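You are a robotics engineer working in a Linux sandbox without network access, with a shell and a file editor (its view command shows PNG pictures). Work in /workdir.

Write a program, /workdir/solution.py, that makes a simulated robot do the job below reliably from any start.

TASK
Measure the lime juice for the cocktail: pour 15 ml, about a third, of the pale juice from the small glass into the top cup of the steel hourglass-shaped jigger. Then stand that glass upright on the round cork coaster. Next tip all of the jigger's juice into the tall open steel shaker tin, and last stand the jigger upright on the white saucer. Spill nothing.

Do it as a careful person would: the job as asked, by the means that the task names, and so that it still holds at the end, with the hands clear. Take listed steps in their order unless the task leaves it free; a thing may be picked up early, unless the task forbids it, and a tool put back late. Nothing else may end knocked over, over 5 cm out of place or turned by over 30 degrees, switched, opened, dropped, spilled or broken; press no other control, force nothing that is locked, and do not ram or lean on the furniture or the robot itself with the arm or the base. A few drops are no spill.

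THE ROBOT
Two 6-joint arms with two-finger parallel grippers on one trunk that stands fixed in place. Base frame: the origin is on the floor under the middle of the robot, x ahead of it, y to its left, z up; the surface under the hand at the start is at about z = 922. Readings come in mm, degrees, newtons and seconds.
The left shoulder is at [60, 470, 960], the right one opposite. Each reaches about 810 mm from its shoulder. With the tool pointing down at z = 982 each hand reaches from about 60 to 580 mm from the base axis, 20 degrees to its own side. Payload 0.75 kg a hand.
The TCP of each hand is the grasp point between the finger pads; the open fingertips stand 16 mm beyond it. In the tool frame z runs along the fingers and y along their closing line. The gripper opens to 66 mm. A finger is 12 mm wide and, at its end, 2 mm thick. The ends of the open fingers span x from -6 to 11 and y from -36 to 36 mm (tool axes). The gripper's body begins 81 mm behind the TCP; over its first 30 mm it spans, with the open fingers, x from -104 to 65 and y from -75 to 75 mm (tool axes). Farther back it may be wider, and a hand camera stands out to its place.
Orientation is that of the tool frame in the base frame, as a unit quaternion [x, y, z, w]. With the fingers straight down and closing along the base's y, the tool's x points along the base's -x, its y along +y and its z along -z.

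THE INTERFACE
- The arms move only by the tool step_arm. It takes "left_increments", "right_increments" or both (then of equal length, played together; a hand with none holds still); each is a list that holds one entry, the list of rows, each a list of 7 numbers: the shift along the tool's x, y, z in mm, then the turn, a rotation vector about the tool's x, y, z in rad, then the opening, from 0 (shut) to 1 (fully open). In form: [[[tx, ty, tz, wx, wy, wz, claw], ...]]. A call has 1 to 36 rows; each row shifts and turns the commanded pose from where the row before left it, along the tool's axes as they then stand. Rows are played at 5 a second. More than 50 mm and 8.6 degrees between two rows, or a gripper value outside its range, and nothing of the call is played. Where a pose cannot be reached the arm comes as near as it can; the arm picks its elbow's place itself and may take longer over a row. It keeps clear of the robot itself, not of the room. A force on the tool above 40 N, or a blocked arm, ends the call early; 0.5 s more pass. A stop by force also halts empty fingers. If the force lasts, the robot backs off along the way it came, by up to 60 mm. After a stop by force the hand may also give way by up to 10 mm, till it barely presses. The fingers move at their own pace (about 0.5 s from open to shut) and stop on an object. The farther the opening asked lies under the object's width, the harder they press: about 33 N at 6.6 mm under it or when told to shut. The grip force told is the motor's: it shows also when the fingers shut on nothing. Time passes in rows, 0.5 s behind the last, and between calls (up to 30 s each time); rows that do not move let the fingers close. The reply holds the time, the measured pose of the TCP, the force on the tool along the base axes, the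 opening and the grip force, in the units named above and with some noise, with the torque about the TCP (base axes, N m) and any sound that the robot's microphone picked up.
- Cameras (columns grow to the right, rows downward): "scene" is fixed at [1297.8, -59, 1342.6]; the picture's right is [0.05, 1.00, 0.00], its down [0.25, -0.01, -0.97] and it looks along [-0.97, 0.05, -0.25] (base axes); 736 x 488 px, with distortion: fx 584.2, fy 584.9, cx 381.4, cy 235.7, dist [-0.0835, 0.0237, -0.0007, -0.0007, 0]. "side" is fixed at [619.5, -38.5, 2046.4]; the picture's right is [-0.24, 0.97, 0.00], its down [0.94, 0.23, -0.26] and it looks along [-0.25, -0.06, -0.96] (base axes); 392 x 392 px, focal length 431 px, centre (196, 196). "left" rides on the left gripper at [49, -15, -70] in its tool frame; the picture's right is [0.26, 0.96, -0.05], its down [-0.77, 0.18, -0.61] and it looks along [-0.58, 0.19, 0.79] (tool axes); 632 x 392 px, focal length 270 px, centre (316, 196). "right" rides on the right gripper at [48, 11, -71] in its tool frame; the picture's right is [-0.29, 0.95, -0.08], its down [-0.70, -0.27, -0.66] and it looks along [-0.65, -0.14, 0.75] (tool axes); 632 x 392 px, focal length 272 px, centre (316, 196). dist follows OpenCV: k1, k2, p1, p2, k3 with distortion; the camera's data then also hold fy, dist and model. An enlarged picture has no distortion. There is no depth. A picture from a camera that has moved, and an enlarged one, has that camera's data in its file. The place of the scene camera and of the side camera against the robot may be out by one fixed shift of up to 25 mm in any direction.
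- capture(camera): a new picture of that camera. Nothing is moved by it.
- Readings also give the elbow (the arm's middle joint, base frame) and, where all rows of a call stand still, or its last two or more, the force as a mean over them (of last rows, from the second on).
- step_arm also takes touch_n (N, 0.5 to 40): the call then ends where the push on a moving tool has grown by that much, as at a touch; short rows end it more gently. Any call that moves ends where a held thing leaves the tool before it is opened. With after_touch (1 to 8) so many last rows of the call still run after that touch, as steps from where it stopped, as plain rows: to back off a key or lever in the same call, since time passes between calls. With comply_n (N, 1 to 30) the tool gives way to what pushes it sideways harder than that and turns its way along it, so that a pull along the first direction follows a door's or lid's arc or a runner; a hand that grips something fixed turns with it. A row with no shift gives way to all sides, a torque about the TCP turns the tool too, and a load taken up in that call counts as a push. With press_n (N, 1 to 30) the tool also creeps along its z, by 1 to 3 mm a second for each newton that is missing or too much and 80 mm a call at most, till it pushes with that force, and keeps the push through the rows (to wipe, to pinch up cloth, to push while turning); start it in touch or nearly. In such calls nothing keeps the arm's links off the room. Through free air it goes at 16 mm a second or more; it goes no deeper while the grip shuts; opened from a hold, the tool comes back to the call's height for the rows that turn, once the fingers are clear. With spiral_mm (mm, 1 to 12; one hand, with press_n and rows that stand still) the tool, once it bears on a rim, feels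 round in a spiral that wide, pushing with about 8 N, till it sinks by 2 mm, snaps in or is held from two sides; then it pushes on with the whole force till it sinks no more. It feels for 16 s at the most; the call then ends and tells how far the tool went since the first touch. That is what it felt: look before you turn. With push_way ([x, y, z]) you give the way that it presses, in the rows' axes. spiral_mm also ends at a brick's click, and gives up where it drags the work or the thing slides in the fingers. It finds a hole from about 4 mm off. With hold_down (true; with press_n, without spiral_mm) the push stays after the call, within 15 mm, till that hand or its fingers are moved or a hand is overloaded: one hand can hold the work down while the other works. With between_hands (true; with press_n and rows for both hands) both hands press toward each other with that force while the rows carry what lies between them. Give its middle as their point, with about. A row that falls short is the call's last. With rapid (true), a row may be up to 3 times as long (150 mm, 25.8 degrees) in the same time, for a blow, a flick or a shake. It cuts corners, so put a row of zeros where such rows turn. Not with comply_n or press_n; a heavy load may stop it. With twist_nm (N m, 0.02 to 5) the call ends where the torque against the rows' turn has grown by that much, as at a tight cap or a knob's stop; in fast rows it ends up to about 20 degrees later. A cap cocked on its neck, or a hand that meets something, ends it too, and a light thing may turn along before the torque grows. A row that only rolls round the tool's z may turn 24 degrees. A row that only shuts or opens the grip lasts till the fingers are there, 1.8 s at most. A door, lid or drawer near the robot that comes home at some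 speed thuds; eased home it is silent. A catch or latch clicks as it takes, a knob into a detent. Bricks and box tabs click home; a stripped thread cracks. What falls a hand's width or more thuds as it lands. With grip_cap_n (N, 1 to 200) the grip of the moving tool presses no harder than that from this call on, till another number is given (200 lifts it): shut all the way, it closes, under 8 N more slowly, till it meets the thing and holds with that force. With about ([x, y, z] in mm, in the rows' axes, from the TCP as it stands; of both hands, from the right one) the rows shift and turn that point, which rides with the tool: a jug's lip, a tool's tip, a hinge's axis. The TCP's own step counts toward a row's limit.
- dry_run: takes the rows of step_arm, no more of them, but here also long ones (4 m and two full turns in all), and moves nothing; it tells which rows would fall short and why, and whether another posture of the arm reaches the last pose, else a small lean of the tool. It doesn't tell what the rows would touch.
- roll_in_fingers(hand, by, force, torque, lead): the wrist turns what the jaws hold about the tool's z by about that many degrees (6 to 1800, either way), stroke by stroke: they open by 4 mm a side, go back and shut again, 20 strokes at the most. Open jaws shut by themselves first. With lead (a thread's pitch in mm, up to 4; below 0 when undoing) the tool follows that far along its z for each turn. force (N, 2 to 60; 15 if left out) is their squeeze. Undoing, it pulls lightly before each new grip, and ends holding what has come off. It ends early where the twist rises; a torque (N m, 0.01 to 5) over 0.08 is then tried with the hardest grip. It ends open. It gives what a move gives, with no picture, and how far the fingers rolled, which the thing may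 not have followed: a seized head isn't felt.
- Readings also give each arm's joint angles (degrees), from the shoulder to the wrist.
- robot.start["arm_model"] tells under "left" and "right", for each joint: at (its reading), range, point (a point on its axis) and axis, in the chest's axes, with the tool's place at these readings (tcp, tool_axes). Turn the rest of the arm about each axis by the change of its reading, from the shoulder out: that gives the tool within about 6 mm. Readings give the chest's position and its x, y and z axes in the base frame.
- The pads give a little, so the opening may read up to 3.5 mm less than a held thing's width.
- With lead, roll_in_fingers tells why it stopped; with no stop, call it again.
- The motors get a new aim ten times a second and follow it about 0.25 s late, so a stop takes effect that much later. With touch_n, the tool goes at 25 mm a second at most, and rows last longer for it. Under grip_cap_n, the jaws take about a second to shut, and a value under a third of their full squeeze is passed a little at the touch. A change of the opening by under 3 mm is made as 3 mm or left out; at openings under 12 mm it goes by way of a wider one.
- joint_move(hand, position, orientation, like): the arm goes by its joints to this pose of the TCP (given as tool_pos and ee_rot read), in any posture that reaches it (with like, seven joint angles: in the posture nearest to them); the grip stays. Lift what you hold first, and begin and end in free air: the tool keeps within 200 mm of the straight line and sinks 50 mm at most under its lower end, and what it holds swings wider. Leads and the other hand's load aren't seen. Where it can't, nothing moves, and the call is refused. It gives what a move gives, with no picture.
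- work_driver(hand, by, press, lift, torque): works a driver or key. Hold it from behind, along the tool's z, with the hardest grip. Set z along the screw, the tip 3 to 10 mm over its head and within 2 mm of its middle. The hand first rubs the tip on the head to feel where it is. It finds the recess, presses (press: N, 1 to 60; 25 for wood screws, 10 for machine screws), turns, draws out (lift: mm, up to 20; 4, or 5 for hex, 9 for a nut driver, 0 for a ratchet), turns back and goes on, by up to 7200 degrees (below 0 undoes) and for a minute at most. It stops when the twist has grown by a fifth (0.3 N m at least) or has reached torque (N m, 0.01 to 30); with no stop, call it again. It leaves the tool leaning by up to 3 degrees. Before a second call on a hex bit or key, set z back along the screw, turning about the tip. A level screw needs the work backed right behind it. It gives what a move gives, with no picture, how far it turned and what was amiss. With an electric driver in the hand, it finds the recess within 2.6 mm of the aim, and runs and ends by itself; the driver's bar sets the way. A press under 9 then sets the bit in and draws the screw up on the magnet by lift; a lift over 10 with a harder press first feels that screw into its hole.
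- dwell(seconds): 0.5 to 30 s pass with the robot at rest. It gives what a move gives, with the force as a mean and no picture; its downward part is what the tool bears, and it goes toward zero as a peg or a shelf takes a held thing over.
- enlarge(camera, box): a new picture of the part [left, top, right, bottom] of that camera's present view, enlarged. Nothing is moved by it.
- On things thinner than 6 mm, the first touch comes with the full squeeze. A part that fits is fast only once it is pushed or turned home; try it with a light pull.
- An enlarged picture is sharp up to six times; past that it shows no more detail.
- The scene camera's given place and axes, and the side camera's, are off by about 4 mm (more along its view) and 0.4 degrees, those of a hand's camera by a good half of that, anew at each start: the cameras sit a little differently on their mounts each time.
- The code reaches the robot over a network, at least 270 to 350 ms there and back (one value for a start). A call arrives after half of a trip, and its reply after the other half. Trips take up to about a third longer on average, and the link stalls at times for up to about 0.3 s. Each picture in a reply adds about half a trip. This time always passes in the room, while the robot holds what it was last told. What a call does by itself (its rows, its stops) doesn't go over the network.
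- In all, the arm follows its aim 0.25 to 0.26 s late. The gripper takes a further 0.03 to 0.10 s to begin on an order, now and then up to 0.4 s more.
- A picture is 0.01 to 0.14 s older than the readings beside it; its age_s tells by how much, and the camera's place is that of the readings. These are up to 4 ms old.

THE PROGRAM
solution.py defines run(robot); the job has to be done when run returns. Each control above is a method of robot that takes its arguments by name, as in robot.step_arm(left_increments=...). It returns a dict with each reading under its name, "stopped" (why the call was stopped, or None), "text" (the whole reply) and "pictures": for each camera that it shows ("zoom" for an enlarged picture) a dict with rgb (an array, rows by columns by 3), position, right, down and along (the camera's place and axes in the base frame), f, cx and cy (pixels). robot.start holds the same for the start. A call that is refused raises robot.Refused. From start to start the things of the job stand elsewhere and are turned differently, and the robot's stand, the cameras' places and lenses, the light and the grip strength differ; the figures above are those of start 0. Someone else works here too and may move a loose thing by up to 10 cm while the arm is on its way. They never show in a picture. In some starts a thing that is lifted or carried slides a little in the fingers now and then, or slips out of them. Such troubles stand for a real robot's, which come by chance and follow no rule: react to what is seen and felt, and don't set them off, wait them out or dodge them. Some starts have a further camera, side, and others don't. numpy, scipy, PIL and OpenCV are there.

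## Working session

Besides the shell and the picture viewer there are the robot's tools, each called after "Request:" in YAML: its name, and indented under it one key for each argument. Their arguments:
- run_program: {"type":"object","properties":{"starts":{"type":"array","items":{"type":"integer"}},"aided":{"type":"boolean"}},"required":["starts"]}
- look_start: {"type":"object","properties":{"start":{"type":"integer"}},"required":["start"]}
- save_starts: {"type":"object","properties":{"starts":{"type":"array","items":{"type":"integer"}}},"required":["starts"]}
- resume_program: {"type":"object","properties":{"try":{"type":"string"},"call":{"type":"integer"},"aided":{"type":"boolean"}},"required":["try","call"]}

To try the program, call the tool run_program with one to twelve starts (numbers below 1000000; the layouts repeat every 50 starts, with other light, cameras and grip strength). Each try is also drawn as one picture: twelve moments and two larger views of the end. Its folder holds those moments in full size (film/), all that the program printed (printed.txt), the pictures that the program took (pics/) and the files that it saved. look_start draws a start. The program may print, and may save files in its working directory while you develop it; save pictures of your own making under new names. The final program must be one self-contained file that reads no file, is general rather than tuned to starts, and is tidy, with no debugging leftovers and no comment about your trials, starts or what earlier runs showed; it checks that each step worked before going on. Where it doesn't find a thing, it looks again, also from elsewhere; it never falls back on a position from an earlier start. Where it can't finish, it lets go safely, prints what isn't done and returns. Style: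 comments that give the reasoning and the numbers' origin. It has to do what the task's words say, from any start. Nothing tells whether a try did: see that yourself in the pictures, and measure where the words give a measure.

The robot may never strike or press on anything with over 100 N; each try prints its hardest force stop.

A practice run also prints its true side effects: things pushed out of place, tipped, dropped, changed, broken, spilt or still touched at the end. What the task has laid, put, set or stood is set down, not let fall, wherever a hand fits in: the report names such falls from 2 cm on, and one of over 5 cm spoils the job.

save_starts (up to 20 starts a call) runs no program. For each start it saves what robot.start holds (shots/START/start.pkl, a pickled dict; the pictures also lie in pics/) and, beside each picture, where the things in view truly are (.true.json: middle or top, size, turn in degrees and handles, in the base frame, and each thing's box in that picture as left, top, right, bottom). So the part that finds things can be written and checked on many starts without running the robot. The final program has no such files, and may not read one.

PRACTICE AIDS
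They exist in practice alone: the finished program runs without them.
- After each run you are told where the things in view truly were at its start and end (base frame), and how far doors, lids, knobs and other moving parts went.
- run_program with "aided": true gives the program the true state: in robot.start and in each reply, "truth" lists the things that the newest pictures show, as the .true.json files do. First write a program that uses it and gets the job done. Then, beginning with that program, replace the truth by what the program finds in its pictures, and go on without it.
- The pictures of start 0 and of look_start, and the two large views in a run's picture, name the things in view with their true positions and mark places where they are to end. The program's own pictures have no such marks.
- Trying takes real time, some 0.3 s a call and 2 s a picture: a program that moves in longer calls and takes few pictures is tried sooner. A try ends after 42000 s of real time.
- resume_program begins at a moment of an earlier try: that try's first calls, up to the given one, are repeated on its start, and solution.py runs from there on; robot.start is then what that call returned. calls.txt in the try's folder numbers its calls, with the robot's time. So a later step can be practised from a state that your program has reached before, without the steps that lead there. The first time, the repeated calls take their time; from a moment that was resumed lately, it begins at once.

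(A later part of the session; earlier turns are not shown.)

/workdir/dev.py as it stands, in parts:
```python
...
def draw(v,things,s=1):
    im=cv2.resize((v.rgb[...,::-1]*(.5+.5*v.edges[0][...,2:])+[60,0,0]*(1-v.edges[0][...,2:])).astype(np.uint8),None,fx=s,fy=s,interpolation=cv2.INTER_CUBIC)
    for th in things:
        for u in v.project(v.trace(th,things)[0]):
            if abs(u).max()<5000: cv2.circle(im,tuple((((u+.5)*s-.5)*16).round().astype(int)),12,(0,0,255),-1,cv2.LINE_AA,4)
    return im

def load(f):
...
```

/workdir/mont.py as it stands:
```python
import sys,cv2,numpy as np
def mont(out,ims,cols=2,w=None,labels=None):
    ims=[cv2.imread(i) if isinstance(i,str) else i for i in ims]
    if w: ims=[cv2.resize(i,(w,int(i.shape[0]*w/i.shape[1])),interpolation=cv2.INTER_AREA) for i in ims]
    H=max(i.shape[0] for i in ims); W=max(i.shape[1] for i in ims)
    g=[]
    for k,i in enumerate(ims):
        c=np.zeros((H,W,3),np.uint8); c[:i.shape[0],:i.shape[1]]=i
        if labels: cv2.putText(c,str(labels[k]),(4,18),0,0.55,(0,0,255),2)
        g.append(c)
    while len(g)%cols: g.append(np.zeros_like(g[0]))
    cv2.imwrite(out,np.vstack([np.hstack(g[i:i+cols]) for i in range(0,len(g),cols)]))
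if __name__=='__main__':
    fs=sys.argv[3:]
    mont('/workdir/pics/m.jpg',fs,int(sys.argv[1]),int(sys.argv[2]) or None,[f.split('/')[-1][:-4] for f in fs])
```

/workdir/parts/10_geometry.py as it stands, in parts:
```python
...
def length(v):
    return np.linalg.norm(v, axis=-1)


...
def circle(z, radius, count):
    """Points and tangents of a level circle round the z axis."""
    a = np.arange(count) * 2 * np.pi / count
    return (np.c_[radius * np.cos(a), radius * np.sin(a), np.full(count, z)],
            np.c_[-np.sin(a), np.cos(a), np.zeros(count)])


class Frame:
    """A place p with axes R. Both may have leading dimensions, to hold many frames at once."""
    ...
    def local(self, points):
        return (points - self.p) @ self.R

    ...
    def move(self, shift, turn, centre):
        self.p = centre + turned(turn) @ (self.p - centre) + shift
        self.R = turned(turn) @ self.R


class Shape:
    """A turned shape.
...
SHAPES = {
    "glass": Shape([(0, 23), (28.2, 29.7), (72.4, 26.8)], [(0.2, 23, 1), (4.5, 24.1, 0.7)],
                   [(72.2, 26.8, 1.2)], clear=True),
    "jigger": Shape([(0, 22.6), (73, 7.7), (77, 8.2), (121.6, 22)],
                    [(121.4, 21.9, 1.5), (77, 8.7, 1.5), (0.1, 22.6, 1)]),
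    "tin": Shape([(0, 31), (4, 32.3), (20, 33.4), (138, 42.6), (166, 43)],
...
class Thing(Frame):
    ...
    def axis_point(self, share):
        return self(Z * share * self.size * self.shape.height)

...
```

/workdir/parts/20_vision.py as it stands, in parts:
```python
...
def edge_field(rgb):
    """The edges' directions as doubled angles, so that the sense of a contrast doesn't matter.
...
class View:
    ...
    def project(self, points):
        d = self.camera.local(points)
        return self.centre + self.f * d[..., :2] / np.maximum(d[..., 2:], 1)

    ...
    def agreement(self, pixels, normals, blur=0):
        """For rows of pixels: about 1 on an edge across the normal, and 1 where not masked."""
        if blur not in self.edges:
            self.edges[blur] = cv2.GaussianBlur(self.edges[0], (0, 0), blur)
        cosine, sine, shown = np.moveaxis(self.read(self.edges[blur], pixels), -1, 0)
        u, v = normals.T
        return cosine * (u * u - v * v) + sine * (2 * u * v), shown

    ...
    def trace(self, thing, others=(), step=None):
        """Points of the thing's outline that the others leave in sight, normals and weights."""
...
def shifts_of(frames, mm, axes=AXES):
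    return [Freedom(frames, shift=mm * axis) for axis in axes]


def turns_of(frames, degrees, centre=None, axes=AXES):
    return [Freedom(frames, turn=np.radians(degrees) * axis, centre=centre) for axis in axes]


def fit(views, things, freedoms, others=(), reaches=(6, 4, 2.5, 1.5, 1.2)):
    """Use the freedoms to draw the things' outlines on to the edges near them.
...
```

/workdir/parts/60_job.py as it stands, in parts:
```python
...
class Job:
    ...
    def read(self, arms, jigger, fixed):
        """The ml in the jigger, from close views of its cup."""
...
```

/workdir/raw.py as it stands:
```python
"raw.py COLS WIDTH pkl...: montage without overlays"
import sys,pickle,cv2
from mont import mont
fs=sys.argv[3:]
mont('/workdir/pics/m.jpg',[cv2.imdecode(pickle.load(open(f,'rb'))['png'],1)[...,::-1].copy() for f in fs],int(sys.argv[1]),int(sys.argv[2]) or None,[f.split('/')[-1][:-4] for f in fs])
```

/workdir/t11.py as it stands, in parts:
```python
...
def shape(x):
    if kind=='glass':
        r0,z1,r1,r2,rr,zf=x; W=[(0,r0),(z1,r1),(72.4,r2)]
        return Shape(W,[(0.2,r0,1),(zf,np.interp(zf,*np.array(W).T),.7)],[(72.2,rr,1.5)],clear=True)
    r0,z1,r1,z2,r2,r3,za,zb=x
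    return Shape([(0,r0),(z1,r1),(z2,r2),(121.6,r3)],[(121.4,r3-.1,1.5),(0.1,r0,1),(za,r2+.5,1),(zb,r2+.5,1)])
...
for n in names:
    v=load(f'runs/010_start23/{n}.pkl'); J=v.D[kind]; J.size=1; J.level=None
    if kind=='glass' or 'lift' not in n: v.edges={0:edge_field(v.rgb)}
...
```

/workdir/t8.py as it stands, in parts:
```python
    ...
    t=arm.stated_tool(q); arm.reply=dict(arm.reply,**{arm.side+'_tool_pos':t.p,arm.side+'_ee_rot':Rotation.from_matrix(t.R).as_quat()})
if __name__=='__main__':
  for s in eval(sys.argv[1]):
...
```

View /workdir/pics/m.jpg

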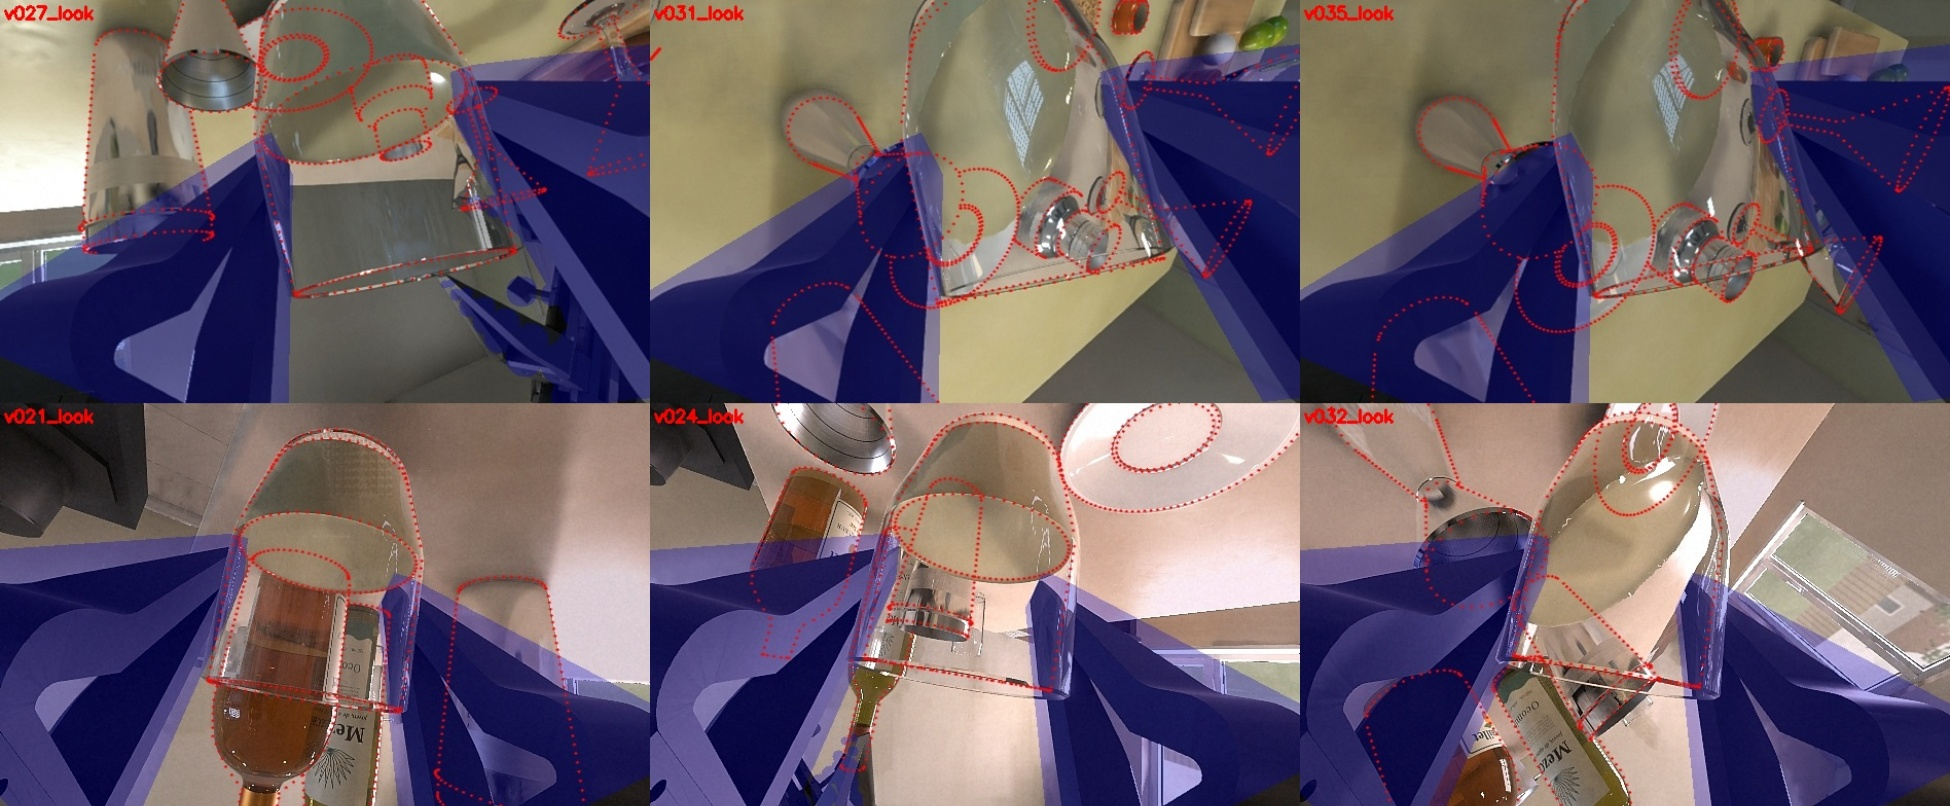

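```bash
cd /workdir && python3 - <<'EOF'
import json,glob,collections
C=collections.defaultdict(collections.Counter)
for f in glob.glob('shots/*/pics/000_scene.true.json'):
    for t in json.load(open(f))['things'][:5]: C[t['name']][tuple(t['size'][1:])]+=1
for k,v in C.items(): print(k,dict(v))
EOF
cat > t14.py <<'EOF'
from dev import *
def held(run,kind='glass',dmax=125):
    out=[]
    for f in sorted(glob.glob(f'runs/{run}/v*_look.pkl')):
        d=pickle.load(open(f,'rb')); g=[t for t in d['things'] if t[0]==kind][0]
        if length(g[1]+g[2][:,2]*(40 if kind=='glass' else 80)-d['p'])<dmax: out.append(f)
    return out
if __name__=='__main__':
  ims=[]
  for run in ('023_start1','023_start3','023_start18','017_start22'):
    fs=held(run,dmax=110); print(run,[f[-13:-9] for f in fs]); V=[load(f) for f in fs][:6]
    E=np.mean([edge_field(v.rgb) for v in V],0); m=np.clip(np.hypot(E[...,0],E[...,1])*300,0,255).astype(np.uint8)
    v=V[0]; v.rgb=np.dstack([255-m]*3); v.edges[0][...,2]=1; g=v.D['glass']; g.level=None
    u=v.project(g.axis_point(.5)).astype(int)
    im=draw(v,[g],3); ims.append(im[:1000,max(0,u[0]*3-480):u[0]*3+480])
  mont('pics/m.jpg',ims,2)
EOF
python3 t14.py
```

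```text
lime juice glass {(58.0, 72.0): 35}
jigger {(46.0, 122.0): 35}
coaster {(76.0,): 8, (75.0,): 4, (79.0,): 6, (78.0,): 6, (77.0,): 7, (80.0,): 2, (74.0,): 2}
shaker tin {(87.0, 166.0): 35}
salt saucer {(70.0,): 35}
023_start1 ['v021', 'v024', 'v028', 'v032', 'v055', 'v058', 'v061', 'v064', 'v067', 'v070', 'v073']
023_start3 ['v021', 'v024', 'v028', 'v043', 'v046']
023_start18 ['v024', 'v027', 'v031', 'v035', 'v039']
017_start22 ['v021', 'v024', 'v028', 'v035', 'v038']
```

View /workdir/pics/m.jpg

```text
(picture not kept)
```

```bash
cd /workdir && cat > t15.py <<'EOF'
from t14 import *
from scipy.optimize import minimize
ims=[]
def unroll(v,g,E=None):
    "picture resampled in (radius, z) of the silhouette plane"
    eye=g.local(v.camera.p); z=np.arange(76,-3,-.125)[:,None]; r=np.arange(16,33,.125)[None]
    rr=np.interp(z,g.shape.z,g.shape.r); sl=(np.interp(z+2,g.shape.z,g.shape.r)-np.interp(z-2,g.shape.z,g.shape.r))/4
    out=[]
    for side in (1,-1):
        a=np.arctan2(eye[1],eye[0])+side*np.arccos((r+sl*(eye[2]-z))/length(eye[:2]))
        P=np.stack([r*np.cos(a),r*np.sin(a),z+0*r],-1); im=v.read(v.rgb,v.project(g(P)))[...,::-1].copy()
        for k in range(0,len(z),10):
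            if 0<=z[k]<=72.3: cv2.circle(im,(int(round((rr[k,0]-16)*8)),k),1,(0,0,255),-1)
        for zz in range(0,76,10): im[int((76-zz)*8),:12]=(255,0,0)
        for x in (20,25,30): im[:,int((x-16)*8)][::4]=(255,0,0)
        out.append(im)
    return np.hstack(out)
SHAPES['glass']=Shape(eval(sys.argv[1]),[(0.2, 23, 1)],[(72.1, 27.4, 1.2)],clear=True)
for run in ('023_start3','023_start18','011_start23','010_start23'):
    fs=held(run,dmax=110); V=[load(f) for f in fs][:6]
    if not V: continue
    E=np.mean([edge_field(v.rgb) for v in V],0); v=V[0]; rgb=v.rgb; v.edges={0:E}; g=v.D['glass']; g.level=None
    g.p=v.camera.p+(g.p-v.camera.p)/g.size; g.size=1
    fit([v],[g],shifts_of([g],2)+turns_of([g],2,g.axis_point(.5)),reaches=(1.5,1,.7,.5,.5))
    v.rgb=np.dstack([255-np.clip(np.hypot(E[...,0],E[...,1])*300,0,255).astype(np.uint8)]*3); a=unroll(v,g)
    v.rgb=np.clip((rgb-rgb.mean((0,1)))*2.+128,0,255).astype(np.uint8); ims.append(np.hstack([a,unroll(v,g)]))
mont('pics/m.jpg',ims[:3],3)
EOF
python3 t15.py '[(0,23),(10,25.5),(20,27.9),(27,29.0),(34,29.3),(50,28.8),(72.3,27.9)]'
```

```text
(no output)
```

View /workdir/pics/m.jpg

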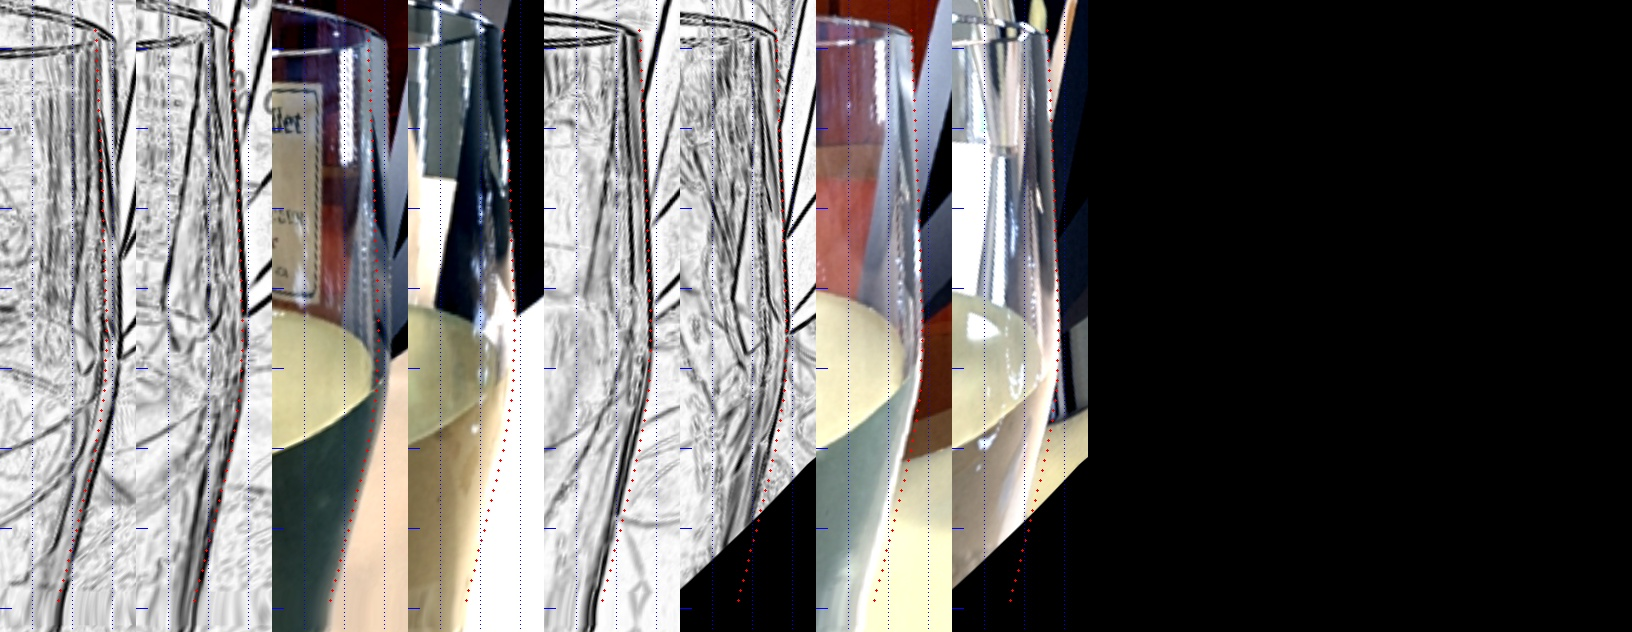

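```bash
cd /workdir && cat > t16.py <<'EOF'
from t14 import *
zs=np.array([0,10,20,26,32,40,50,61,72.3])
data=[]
for run in ('023_start3','023_start18'):
    fs=held(run,dmax=110); V=[load(f) for f in fs][:6]
    E=np.mean([edge_field(v.rgb) for v in V],0); v=V[0]; v.edges={0:E}; g=v.D['glass']; g.level=None
    g.p=v.camera.p+(g.p-v.camera.p)/g.size; g.size=1; S=g.shape
    def pick(rings,inner,mode):
        g.shape=Shape(np.c_[S.z,S.r],rings,inner)
        P,N,W=v.trace(g,(),1.5); zl=g.local(P)[:,2]
        if rings or inner: k=abs(zl-(rings+inner)[0][0])<1e-3; P,N=P[k],N[k]
        u=v.project(P); t=np.arange(-7,9,.2); a,_=v.agreement(u+t[:,None,None]*N,N)
        sg=np.sign(((u-v.project(g(np.outer(g.local(P)[:,2]+(10 if rings else 0),Z))))*N).sum(1)); N=N*sg[:,None]
        a,_=v.agreement(u+t[:,None,None]*N,N); out=[]
        for i in range(len(u)):
            c=a[:,i]; pk=[j for j in range(1,len(t)-1) if c[j]>=c[j-1] and c[j]>c[j+1] and c[j]>.42]
            if pk: out.append(u[i]+N[i]*(t[pk[-1]] if mode else np.average(t,weights=np.maximum(c-.3,0))))
        g.shape=S; return np.array(out).reshape(-1,2)
    data.append((v,g,pick([],[],1),pick([],[(72.2,26.8,1)],0),pick([(.2,23,1)],[],1)))
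def dist(u,curve):
    a,b=curve[:-1],curve[1:]; d=b-a; s=np.clip(((u[:,None]-a)*d).sum(2)/(d*d).sum(1),0,1); e=u[:,None]-a-s[...,None]*d
    j=length(e).argmin(1); return length(e)[range(len(u)),j]*np.sign(np.cross(np.c_[d[j],0*j],np.c_[e[range(len(u)),j],0*j])[:,2])
def curves(x,k):
    v,g=data[k][:2]; f=Frame(g.p,g.R); y=x[9+5*k:14+5*k]; f.move(y[:3],g.R@np.radians([y[3],y[4],0]),g.axis_point(.5))
    eye=f.local(v.camera.p); z=np.linspace(0,72.3,60); r=np.interp(z,zs,x[:9]); sl=np.gradient(np.polyval(np.polyfit(zs,x[:9],4),z),z); W=[]
    for side in (1,-1):
        a=np.arctan2(eye[1],eye[0])+side*np.arccos((r+sl*(eye[2]-z))/length(eye[:2])); W.append(v.project(f(np.c_[r*np.cos(a),r*np.sin(a),z])))
    ring=lambda z,r:v.project(f(circle(z,r,100)[0][list(range(100))+[0]]))
    return W,ring(72.1,x[8]-.45),ring(0,x[0])
def res(x):
    out=[[(x[:9].max()-29.35)*20]]
    for k,(v,g,w,rim,foot) in enumerate(data):
        W,R,F=curves(x,k); a,b=dist(w,W[0]),dist(w,W[1]); out+=[np.where(abs(a)<abs(b),a,b),dist(rim,R)]+([dist(foot,F)] if len(foot) else [])
    return np.concatenate(out)
x=np.r_[np.interp(zs,S.z,S.r),np.zeros(10)]
for sc in (3,1,.4): x=least_squares(res,x,loss='cauchy',f_scale=sc).x
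np.set_printoptions(precision=2); print(x,np.median(abs(res(x))))
ims=[]
for k,(v,g,w,rim,foot) in enumerate(data):
    E=v.edges[0]; im=cv2.resize(np.dstack([255-np.clip(np.hypot(E[...,0],E[...,1])*200,0,255).astype(np.uint8)]*3),None,fx=3,fy=3,interpolation=2)
    W,R,F=curves(x,k)
    for u in np.vstack([*W,R,F]): cv2.circle(im,tuple((((u+.5)*3-.5)*16).astype(int).tolist()),20,(0,0,255),-1,16,4)
    u=v.project(g.axis_point(.5)).astype(int); ims.append(im[:960,max(0,u[0]*3-420):u[0]*3+440])
mont('pics/m.jpg',ims,2)
EOF
python3 t16.py
```

```text
[23.97 26.36 28.75 30.17 30.75 30.56 30.18 29.75 28.54  0.84 -0.51  0.24 -0.35  0.1   1.26 -1.1  -0.12 -0.14  0.  ] 0.3509904350576079/workdir/t16.py:27: RuntimeWarning: invalid value encountered in arccos
  a=np.arctan2(eye[1],eye[0])+side*np.arccos((r+sl*(eye[2]-z))/length(eye[:2])); W.append(v.project(f(np.c_[r*np.cos(a),r*np.sin(a),z])))
```

View /workdir/pics/m.jpg

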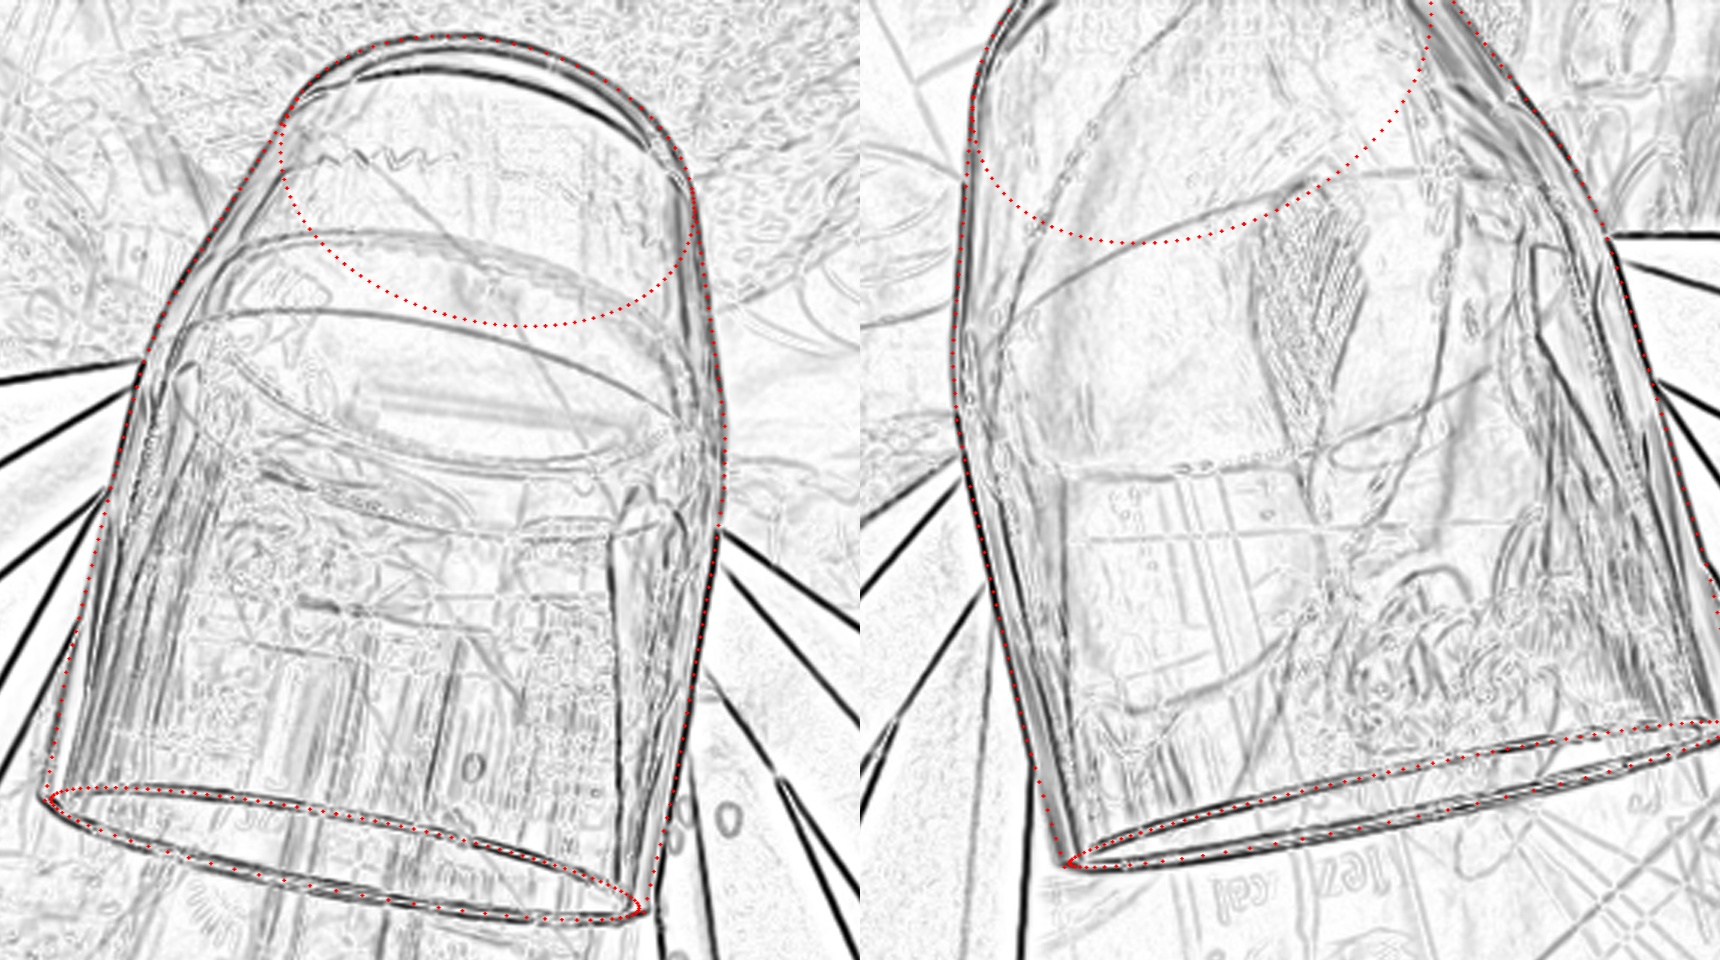

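```bash
cd /workdir && ls runs/023*/*_flow.pkl runs/023*/*_wet.pkl; python3 raw.py 5 380 runs/023*/*_flow.pkl runs/023*/*_wet.pkl
```

```text
runs/023_start1/v034_flow.pkl
runs/023_start1/v038_flow.pkl
runs/023_start1/v042_flow.pkl
runs/023_start1/v046_flow.pkl
runs/023_start1/v052_wet.pkl
runs/023_start18/v041_flow.pkl
runs/023_start18/v047_wet.pkl
runs/023_start3/v030_flow.pkl
runs/023_start3/v034_flow.pkl
runs/023_start3/v040_wet.pkl
```

View /workdir/pics/m.jpg

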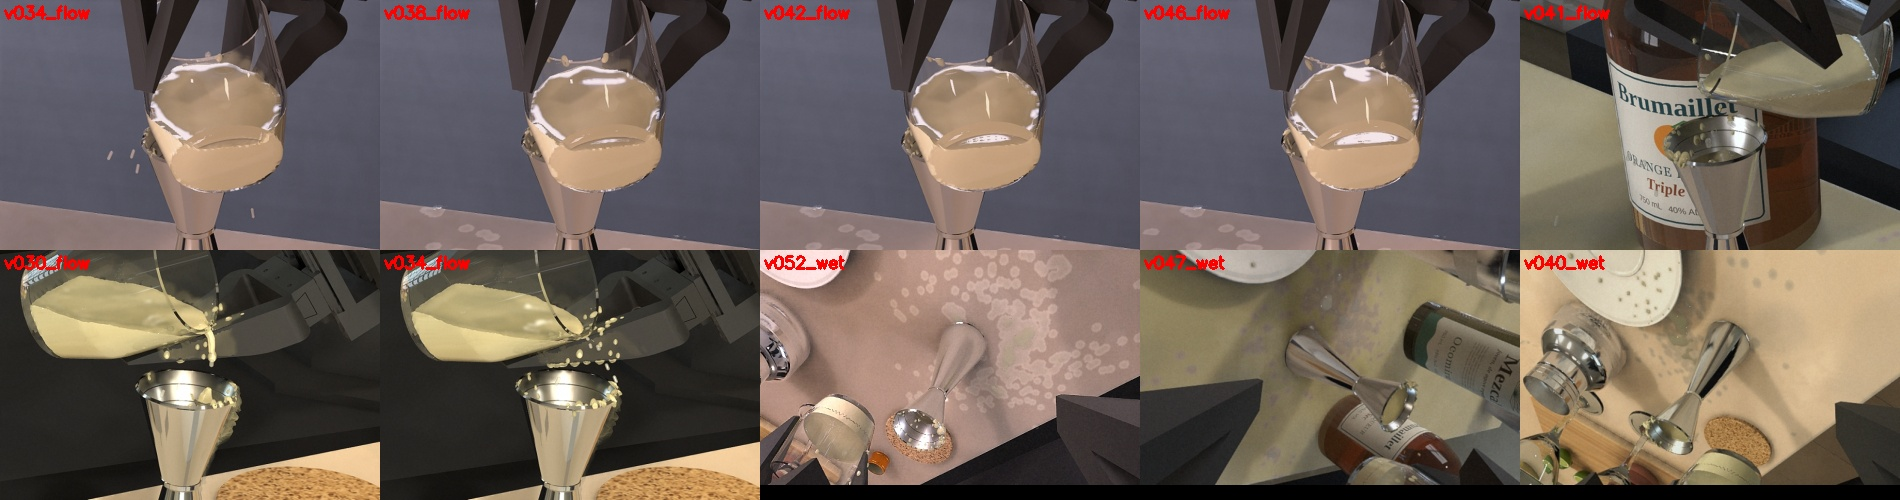

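```bash
cd /workdir && cat > t17.py <<'EOF'
from dev import *
ims=[]
for f in sys.argv[2:]:
    v=load(f); ims.append(np.clip(v.rgb[...,::-1]**.8*3.3,0,255).astype(np.uint8))
mont('pics/m.jpg',ims,int(sys.argv[1]),900)
EOF
python3 t17.py 2 runs/023_start3/v03[04]_flow.pkl runs/023_start3/v035_read.pkl runs/023_start18/v041_flow.pkl
```

```text
(no output)
```

View /workdir/pics/m.jpg

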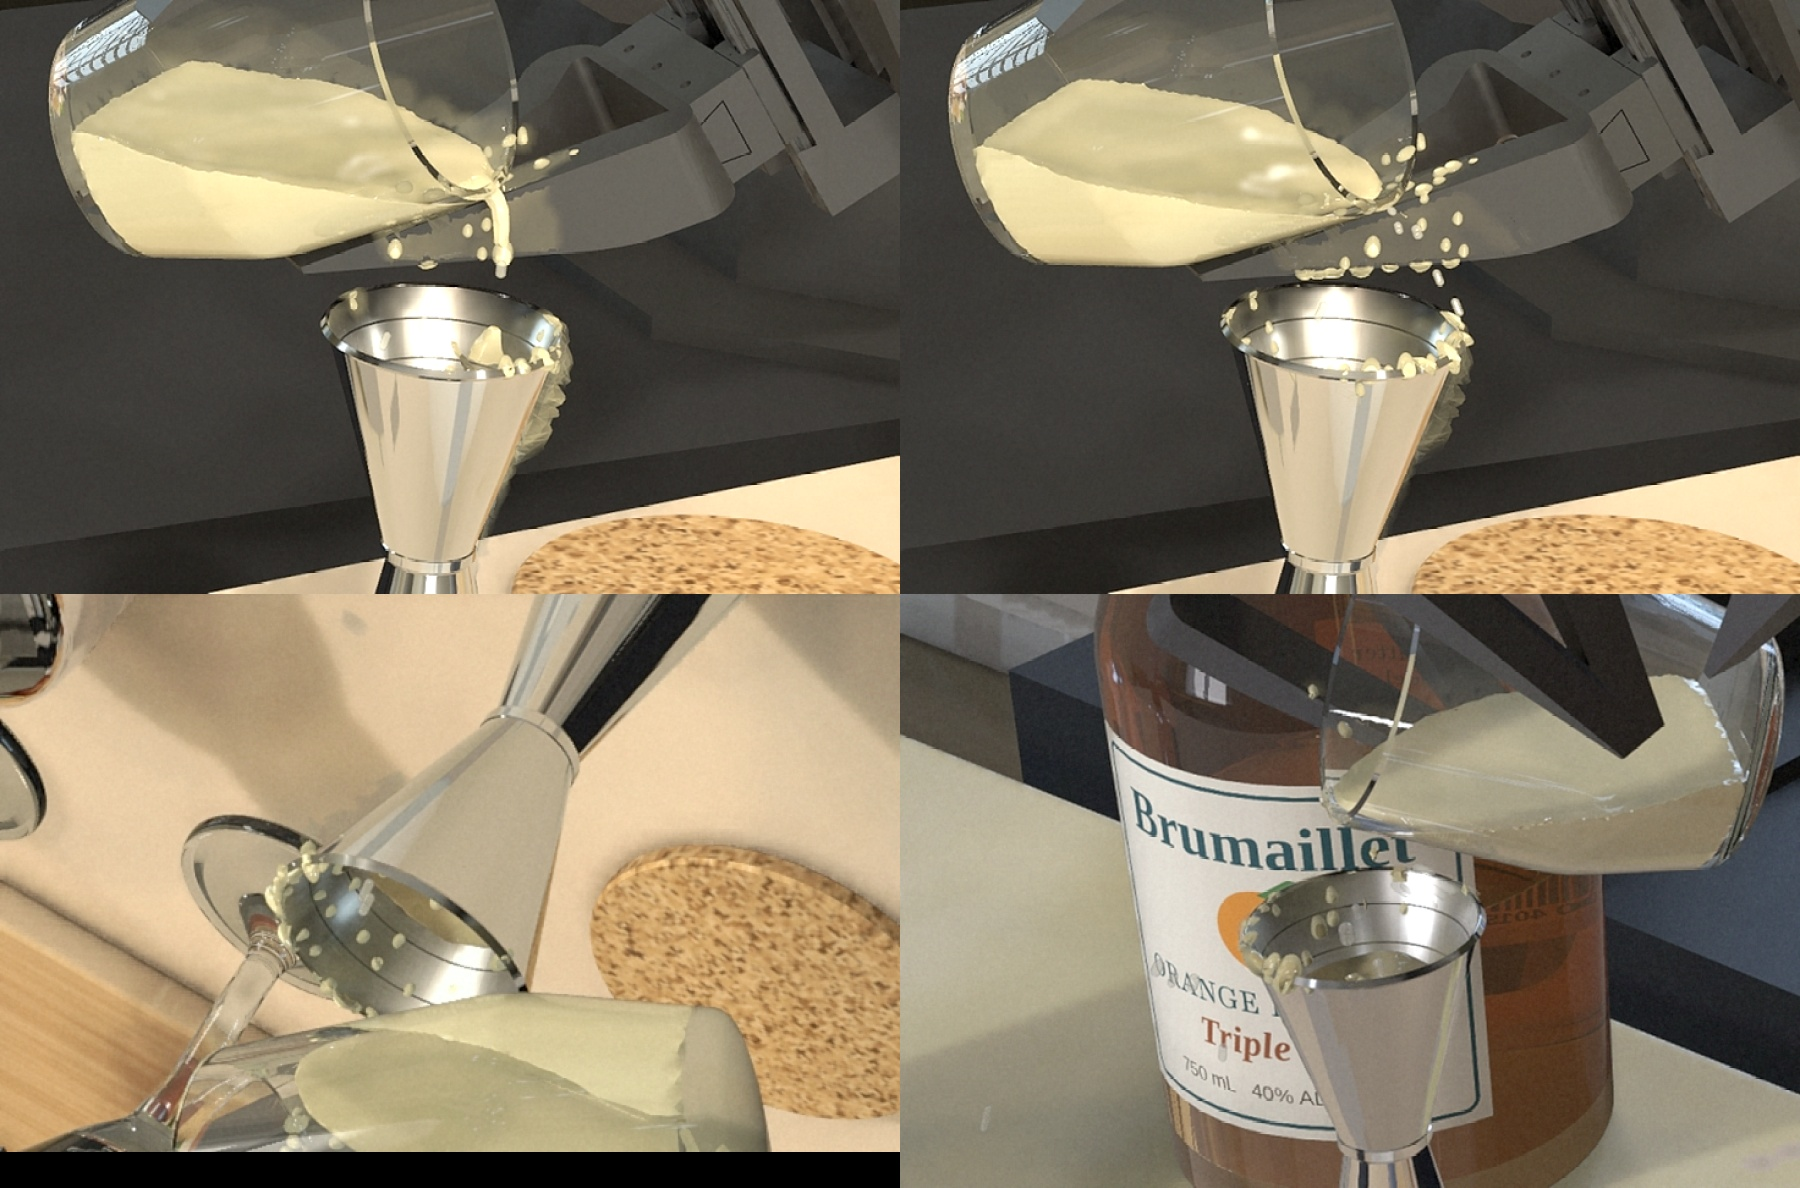

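```bash
cd /workdir && cat > t18.py <<'EOF'
from t14 import *
src=open('t15.py').read(); exec(src[src.index('def unroll'):src.index("SHAPES['glass']")].replace('np.arange(16,33','np.arange(8,33').replace('-16)','-8)').replace('(20,25,30)','(10,15,20,25,30)'))
SHAPES['glass']=Shape(eval(sys.argv[1]),[(1.2, 22.2, 1)],[(72.1, 26.9, 1.2)],clear=True)
ims=[]
for f in ('runs/023_start3/v034_flow.pkl','runs/023_start18/v041_flow.pkl',sorted(glob.glob('runs/022_start23/v*_flow.pkl'))[0],sorted(glob.glob('runs/022_start23/v*_wet.pkl'))[0]):
    v=load(f); v.edges={0:edge_field(v.rgb)}; g=v.D['glass']; g.level=None; g.size=1; J=v.D['jigger']
    fit([v],[J],shifts_of([v.camera],3,v.camera.R.T[:2]),reaches=(4,3,2,1,.5)); was=Frame(g.p,g.R); t0=g.tilt
    fit([v],[g],shifts_of([g],2,v.camera.R.T[:2])+turns_of([g],3,g.axis_point(.5)),reaches=(4,3,2,1.5,1,.7,.5,.5))
    print(t0,g.tilt,g(72*Z)-was(72*Z))
    v.rgb=np.clip(v.rgb**.8*3.3,0,255).astype(np.uint8); ims.append(unroll(v,g))
mont('pics/m.jpg',ims,4)
EOF
python3 t18.py '[(0,20.5),(1.2,22.2),(3.3,22.9),(28,28.8),(34,29.35),(42,29.2),(61,28.3),(72.3,27.3)]'
```

```text
Traceback (most recent call last):
  File "/workdir/t18.py", line 6, in <module>
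    v=load(f); v.edges={0:edge_field(v.rgb)}; g=v.D['glass']; g.level=None; g.size=1; J=v.D['jigger']
                                                ~~~^^^^^^^^^
KeyError: 'glass'
```

View /workdir/pics/m.jpg

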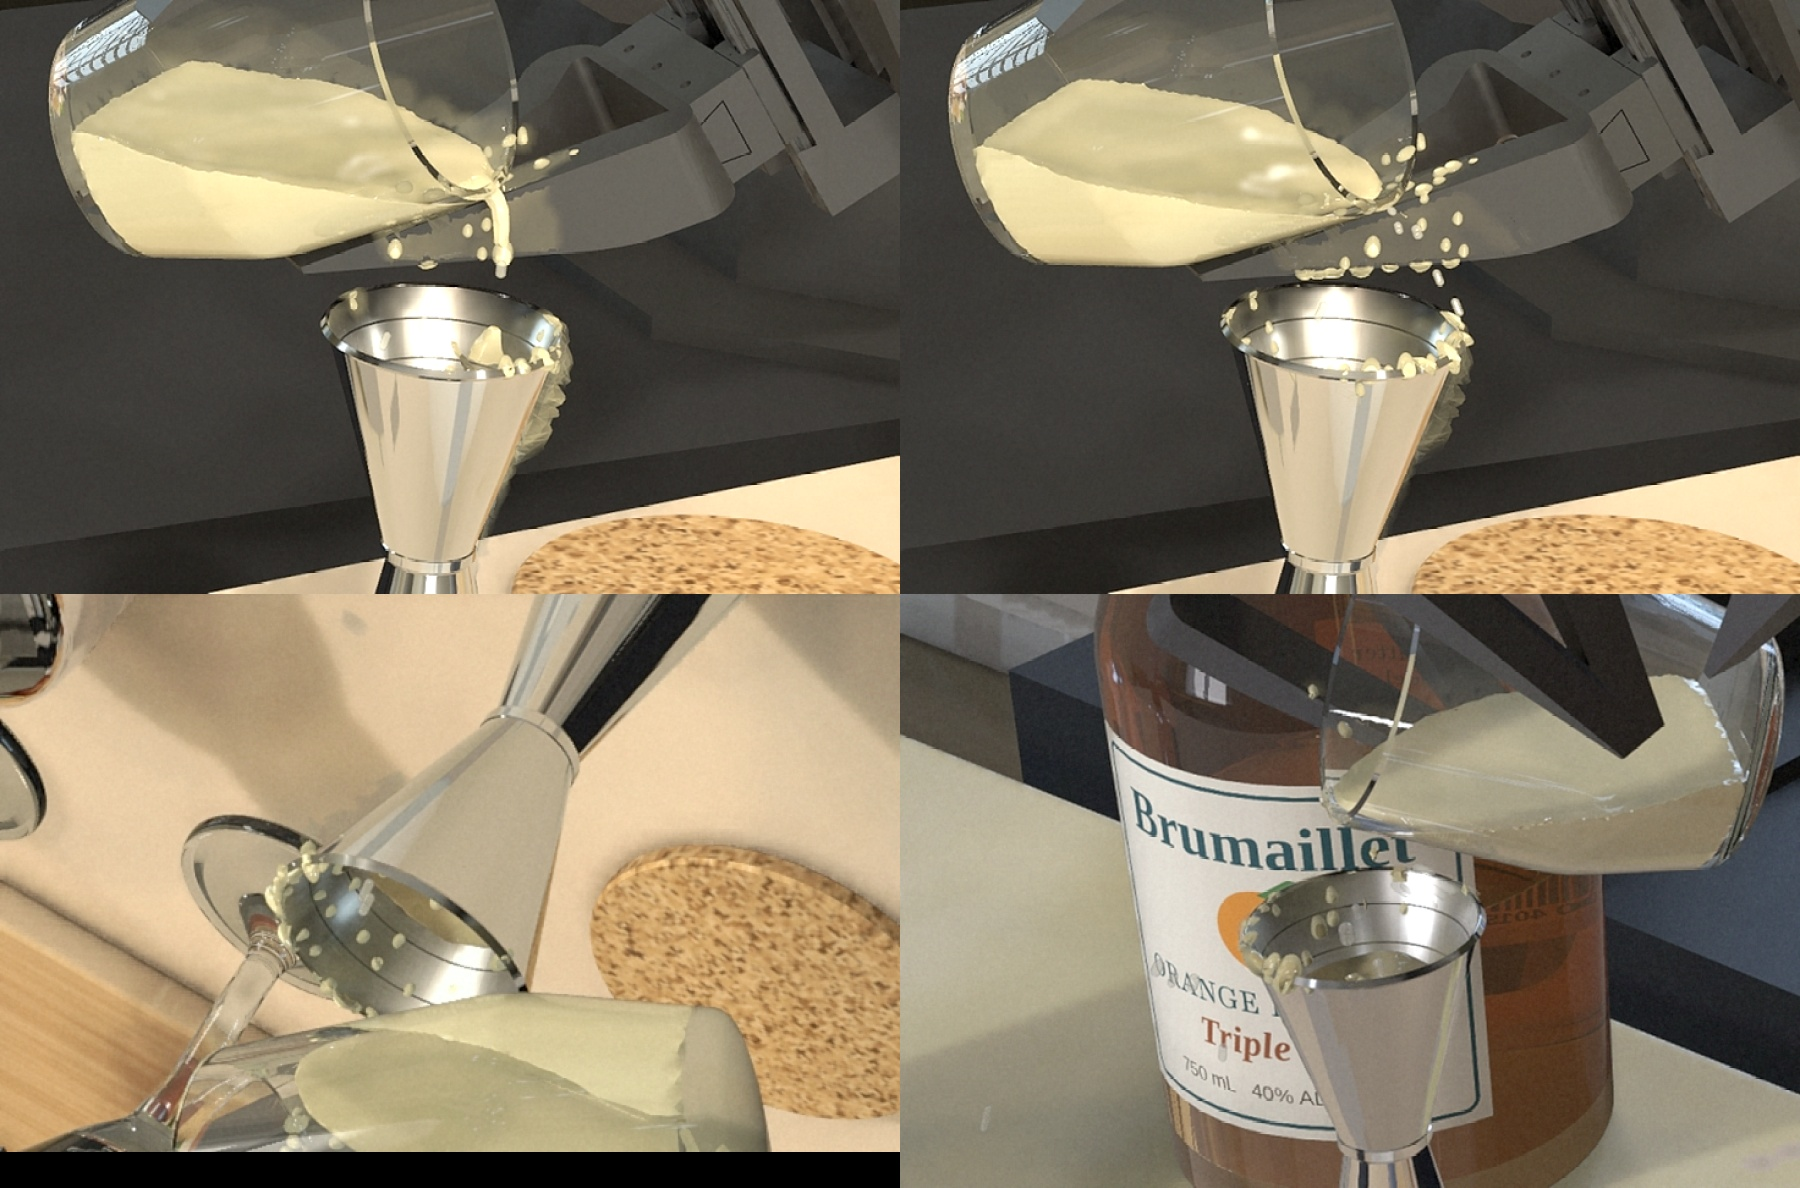

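```bash
cd /workdir && python3 - <<'EOF'
t=open('t18.py').read(); a=t.index("for f in ("); b=t.index("v.edges=")
t=t[:a]+"""for f,h in (('3/v034_flow','3/v035_read'),('18/v041_flow','18/v042_read'),('3/v027_look',)*2,('3/v023_look',)*2):
    v=load(f'runs/023_start{f}.pkl'); v.D=load(f'runs/023_start{h}.pkl').D; """+t[b:]
open('t18.py','w').write(t)
EOF
python3 t18.py '[(0,20.5),(1.2,22.2),(3.3,22.9),(28,28.8),(34,29.35),(42,29.2),(61,28.3),(72.3,27.3)]' && cp pics/m.jpg pics/u.jpg
```

```text
65.6921177892919 65.47896259514592 [-0.7  0.4 -0.7]
64.51694531231185 67.6487849439516 [ 2.4  1.3 -3.1]
49.79170632607653 50.51541453478715 [-0.5  0.9 -0.5]
0.19082094790561255 0.3433002590742783 [-0.4  0.3  1.2]
```

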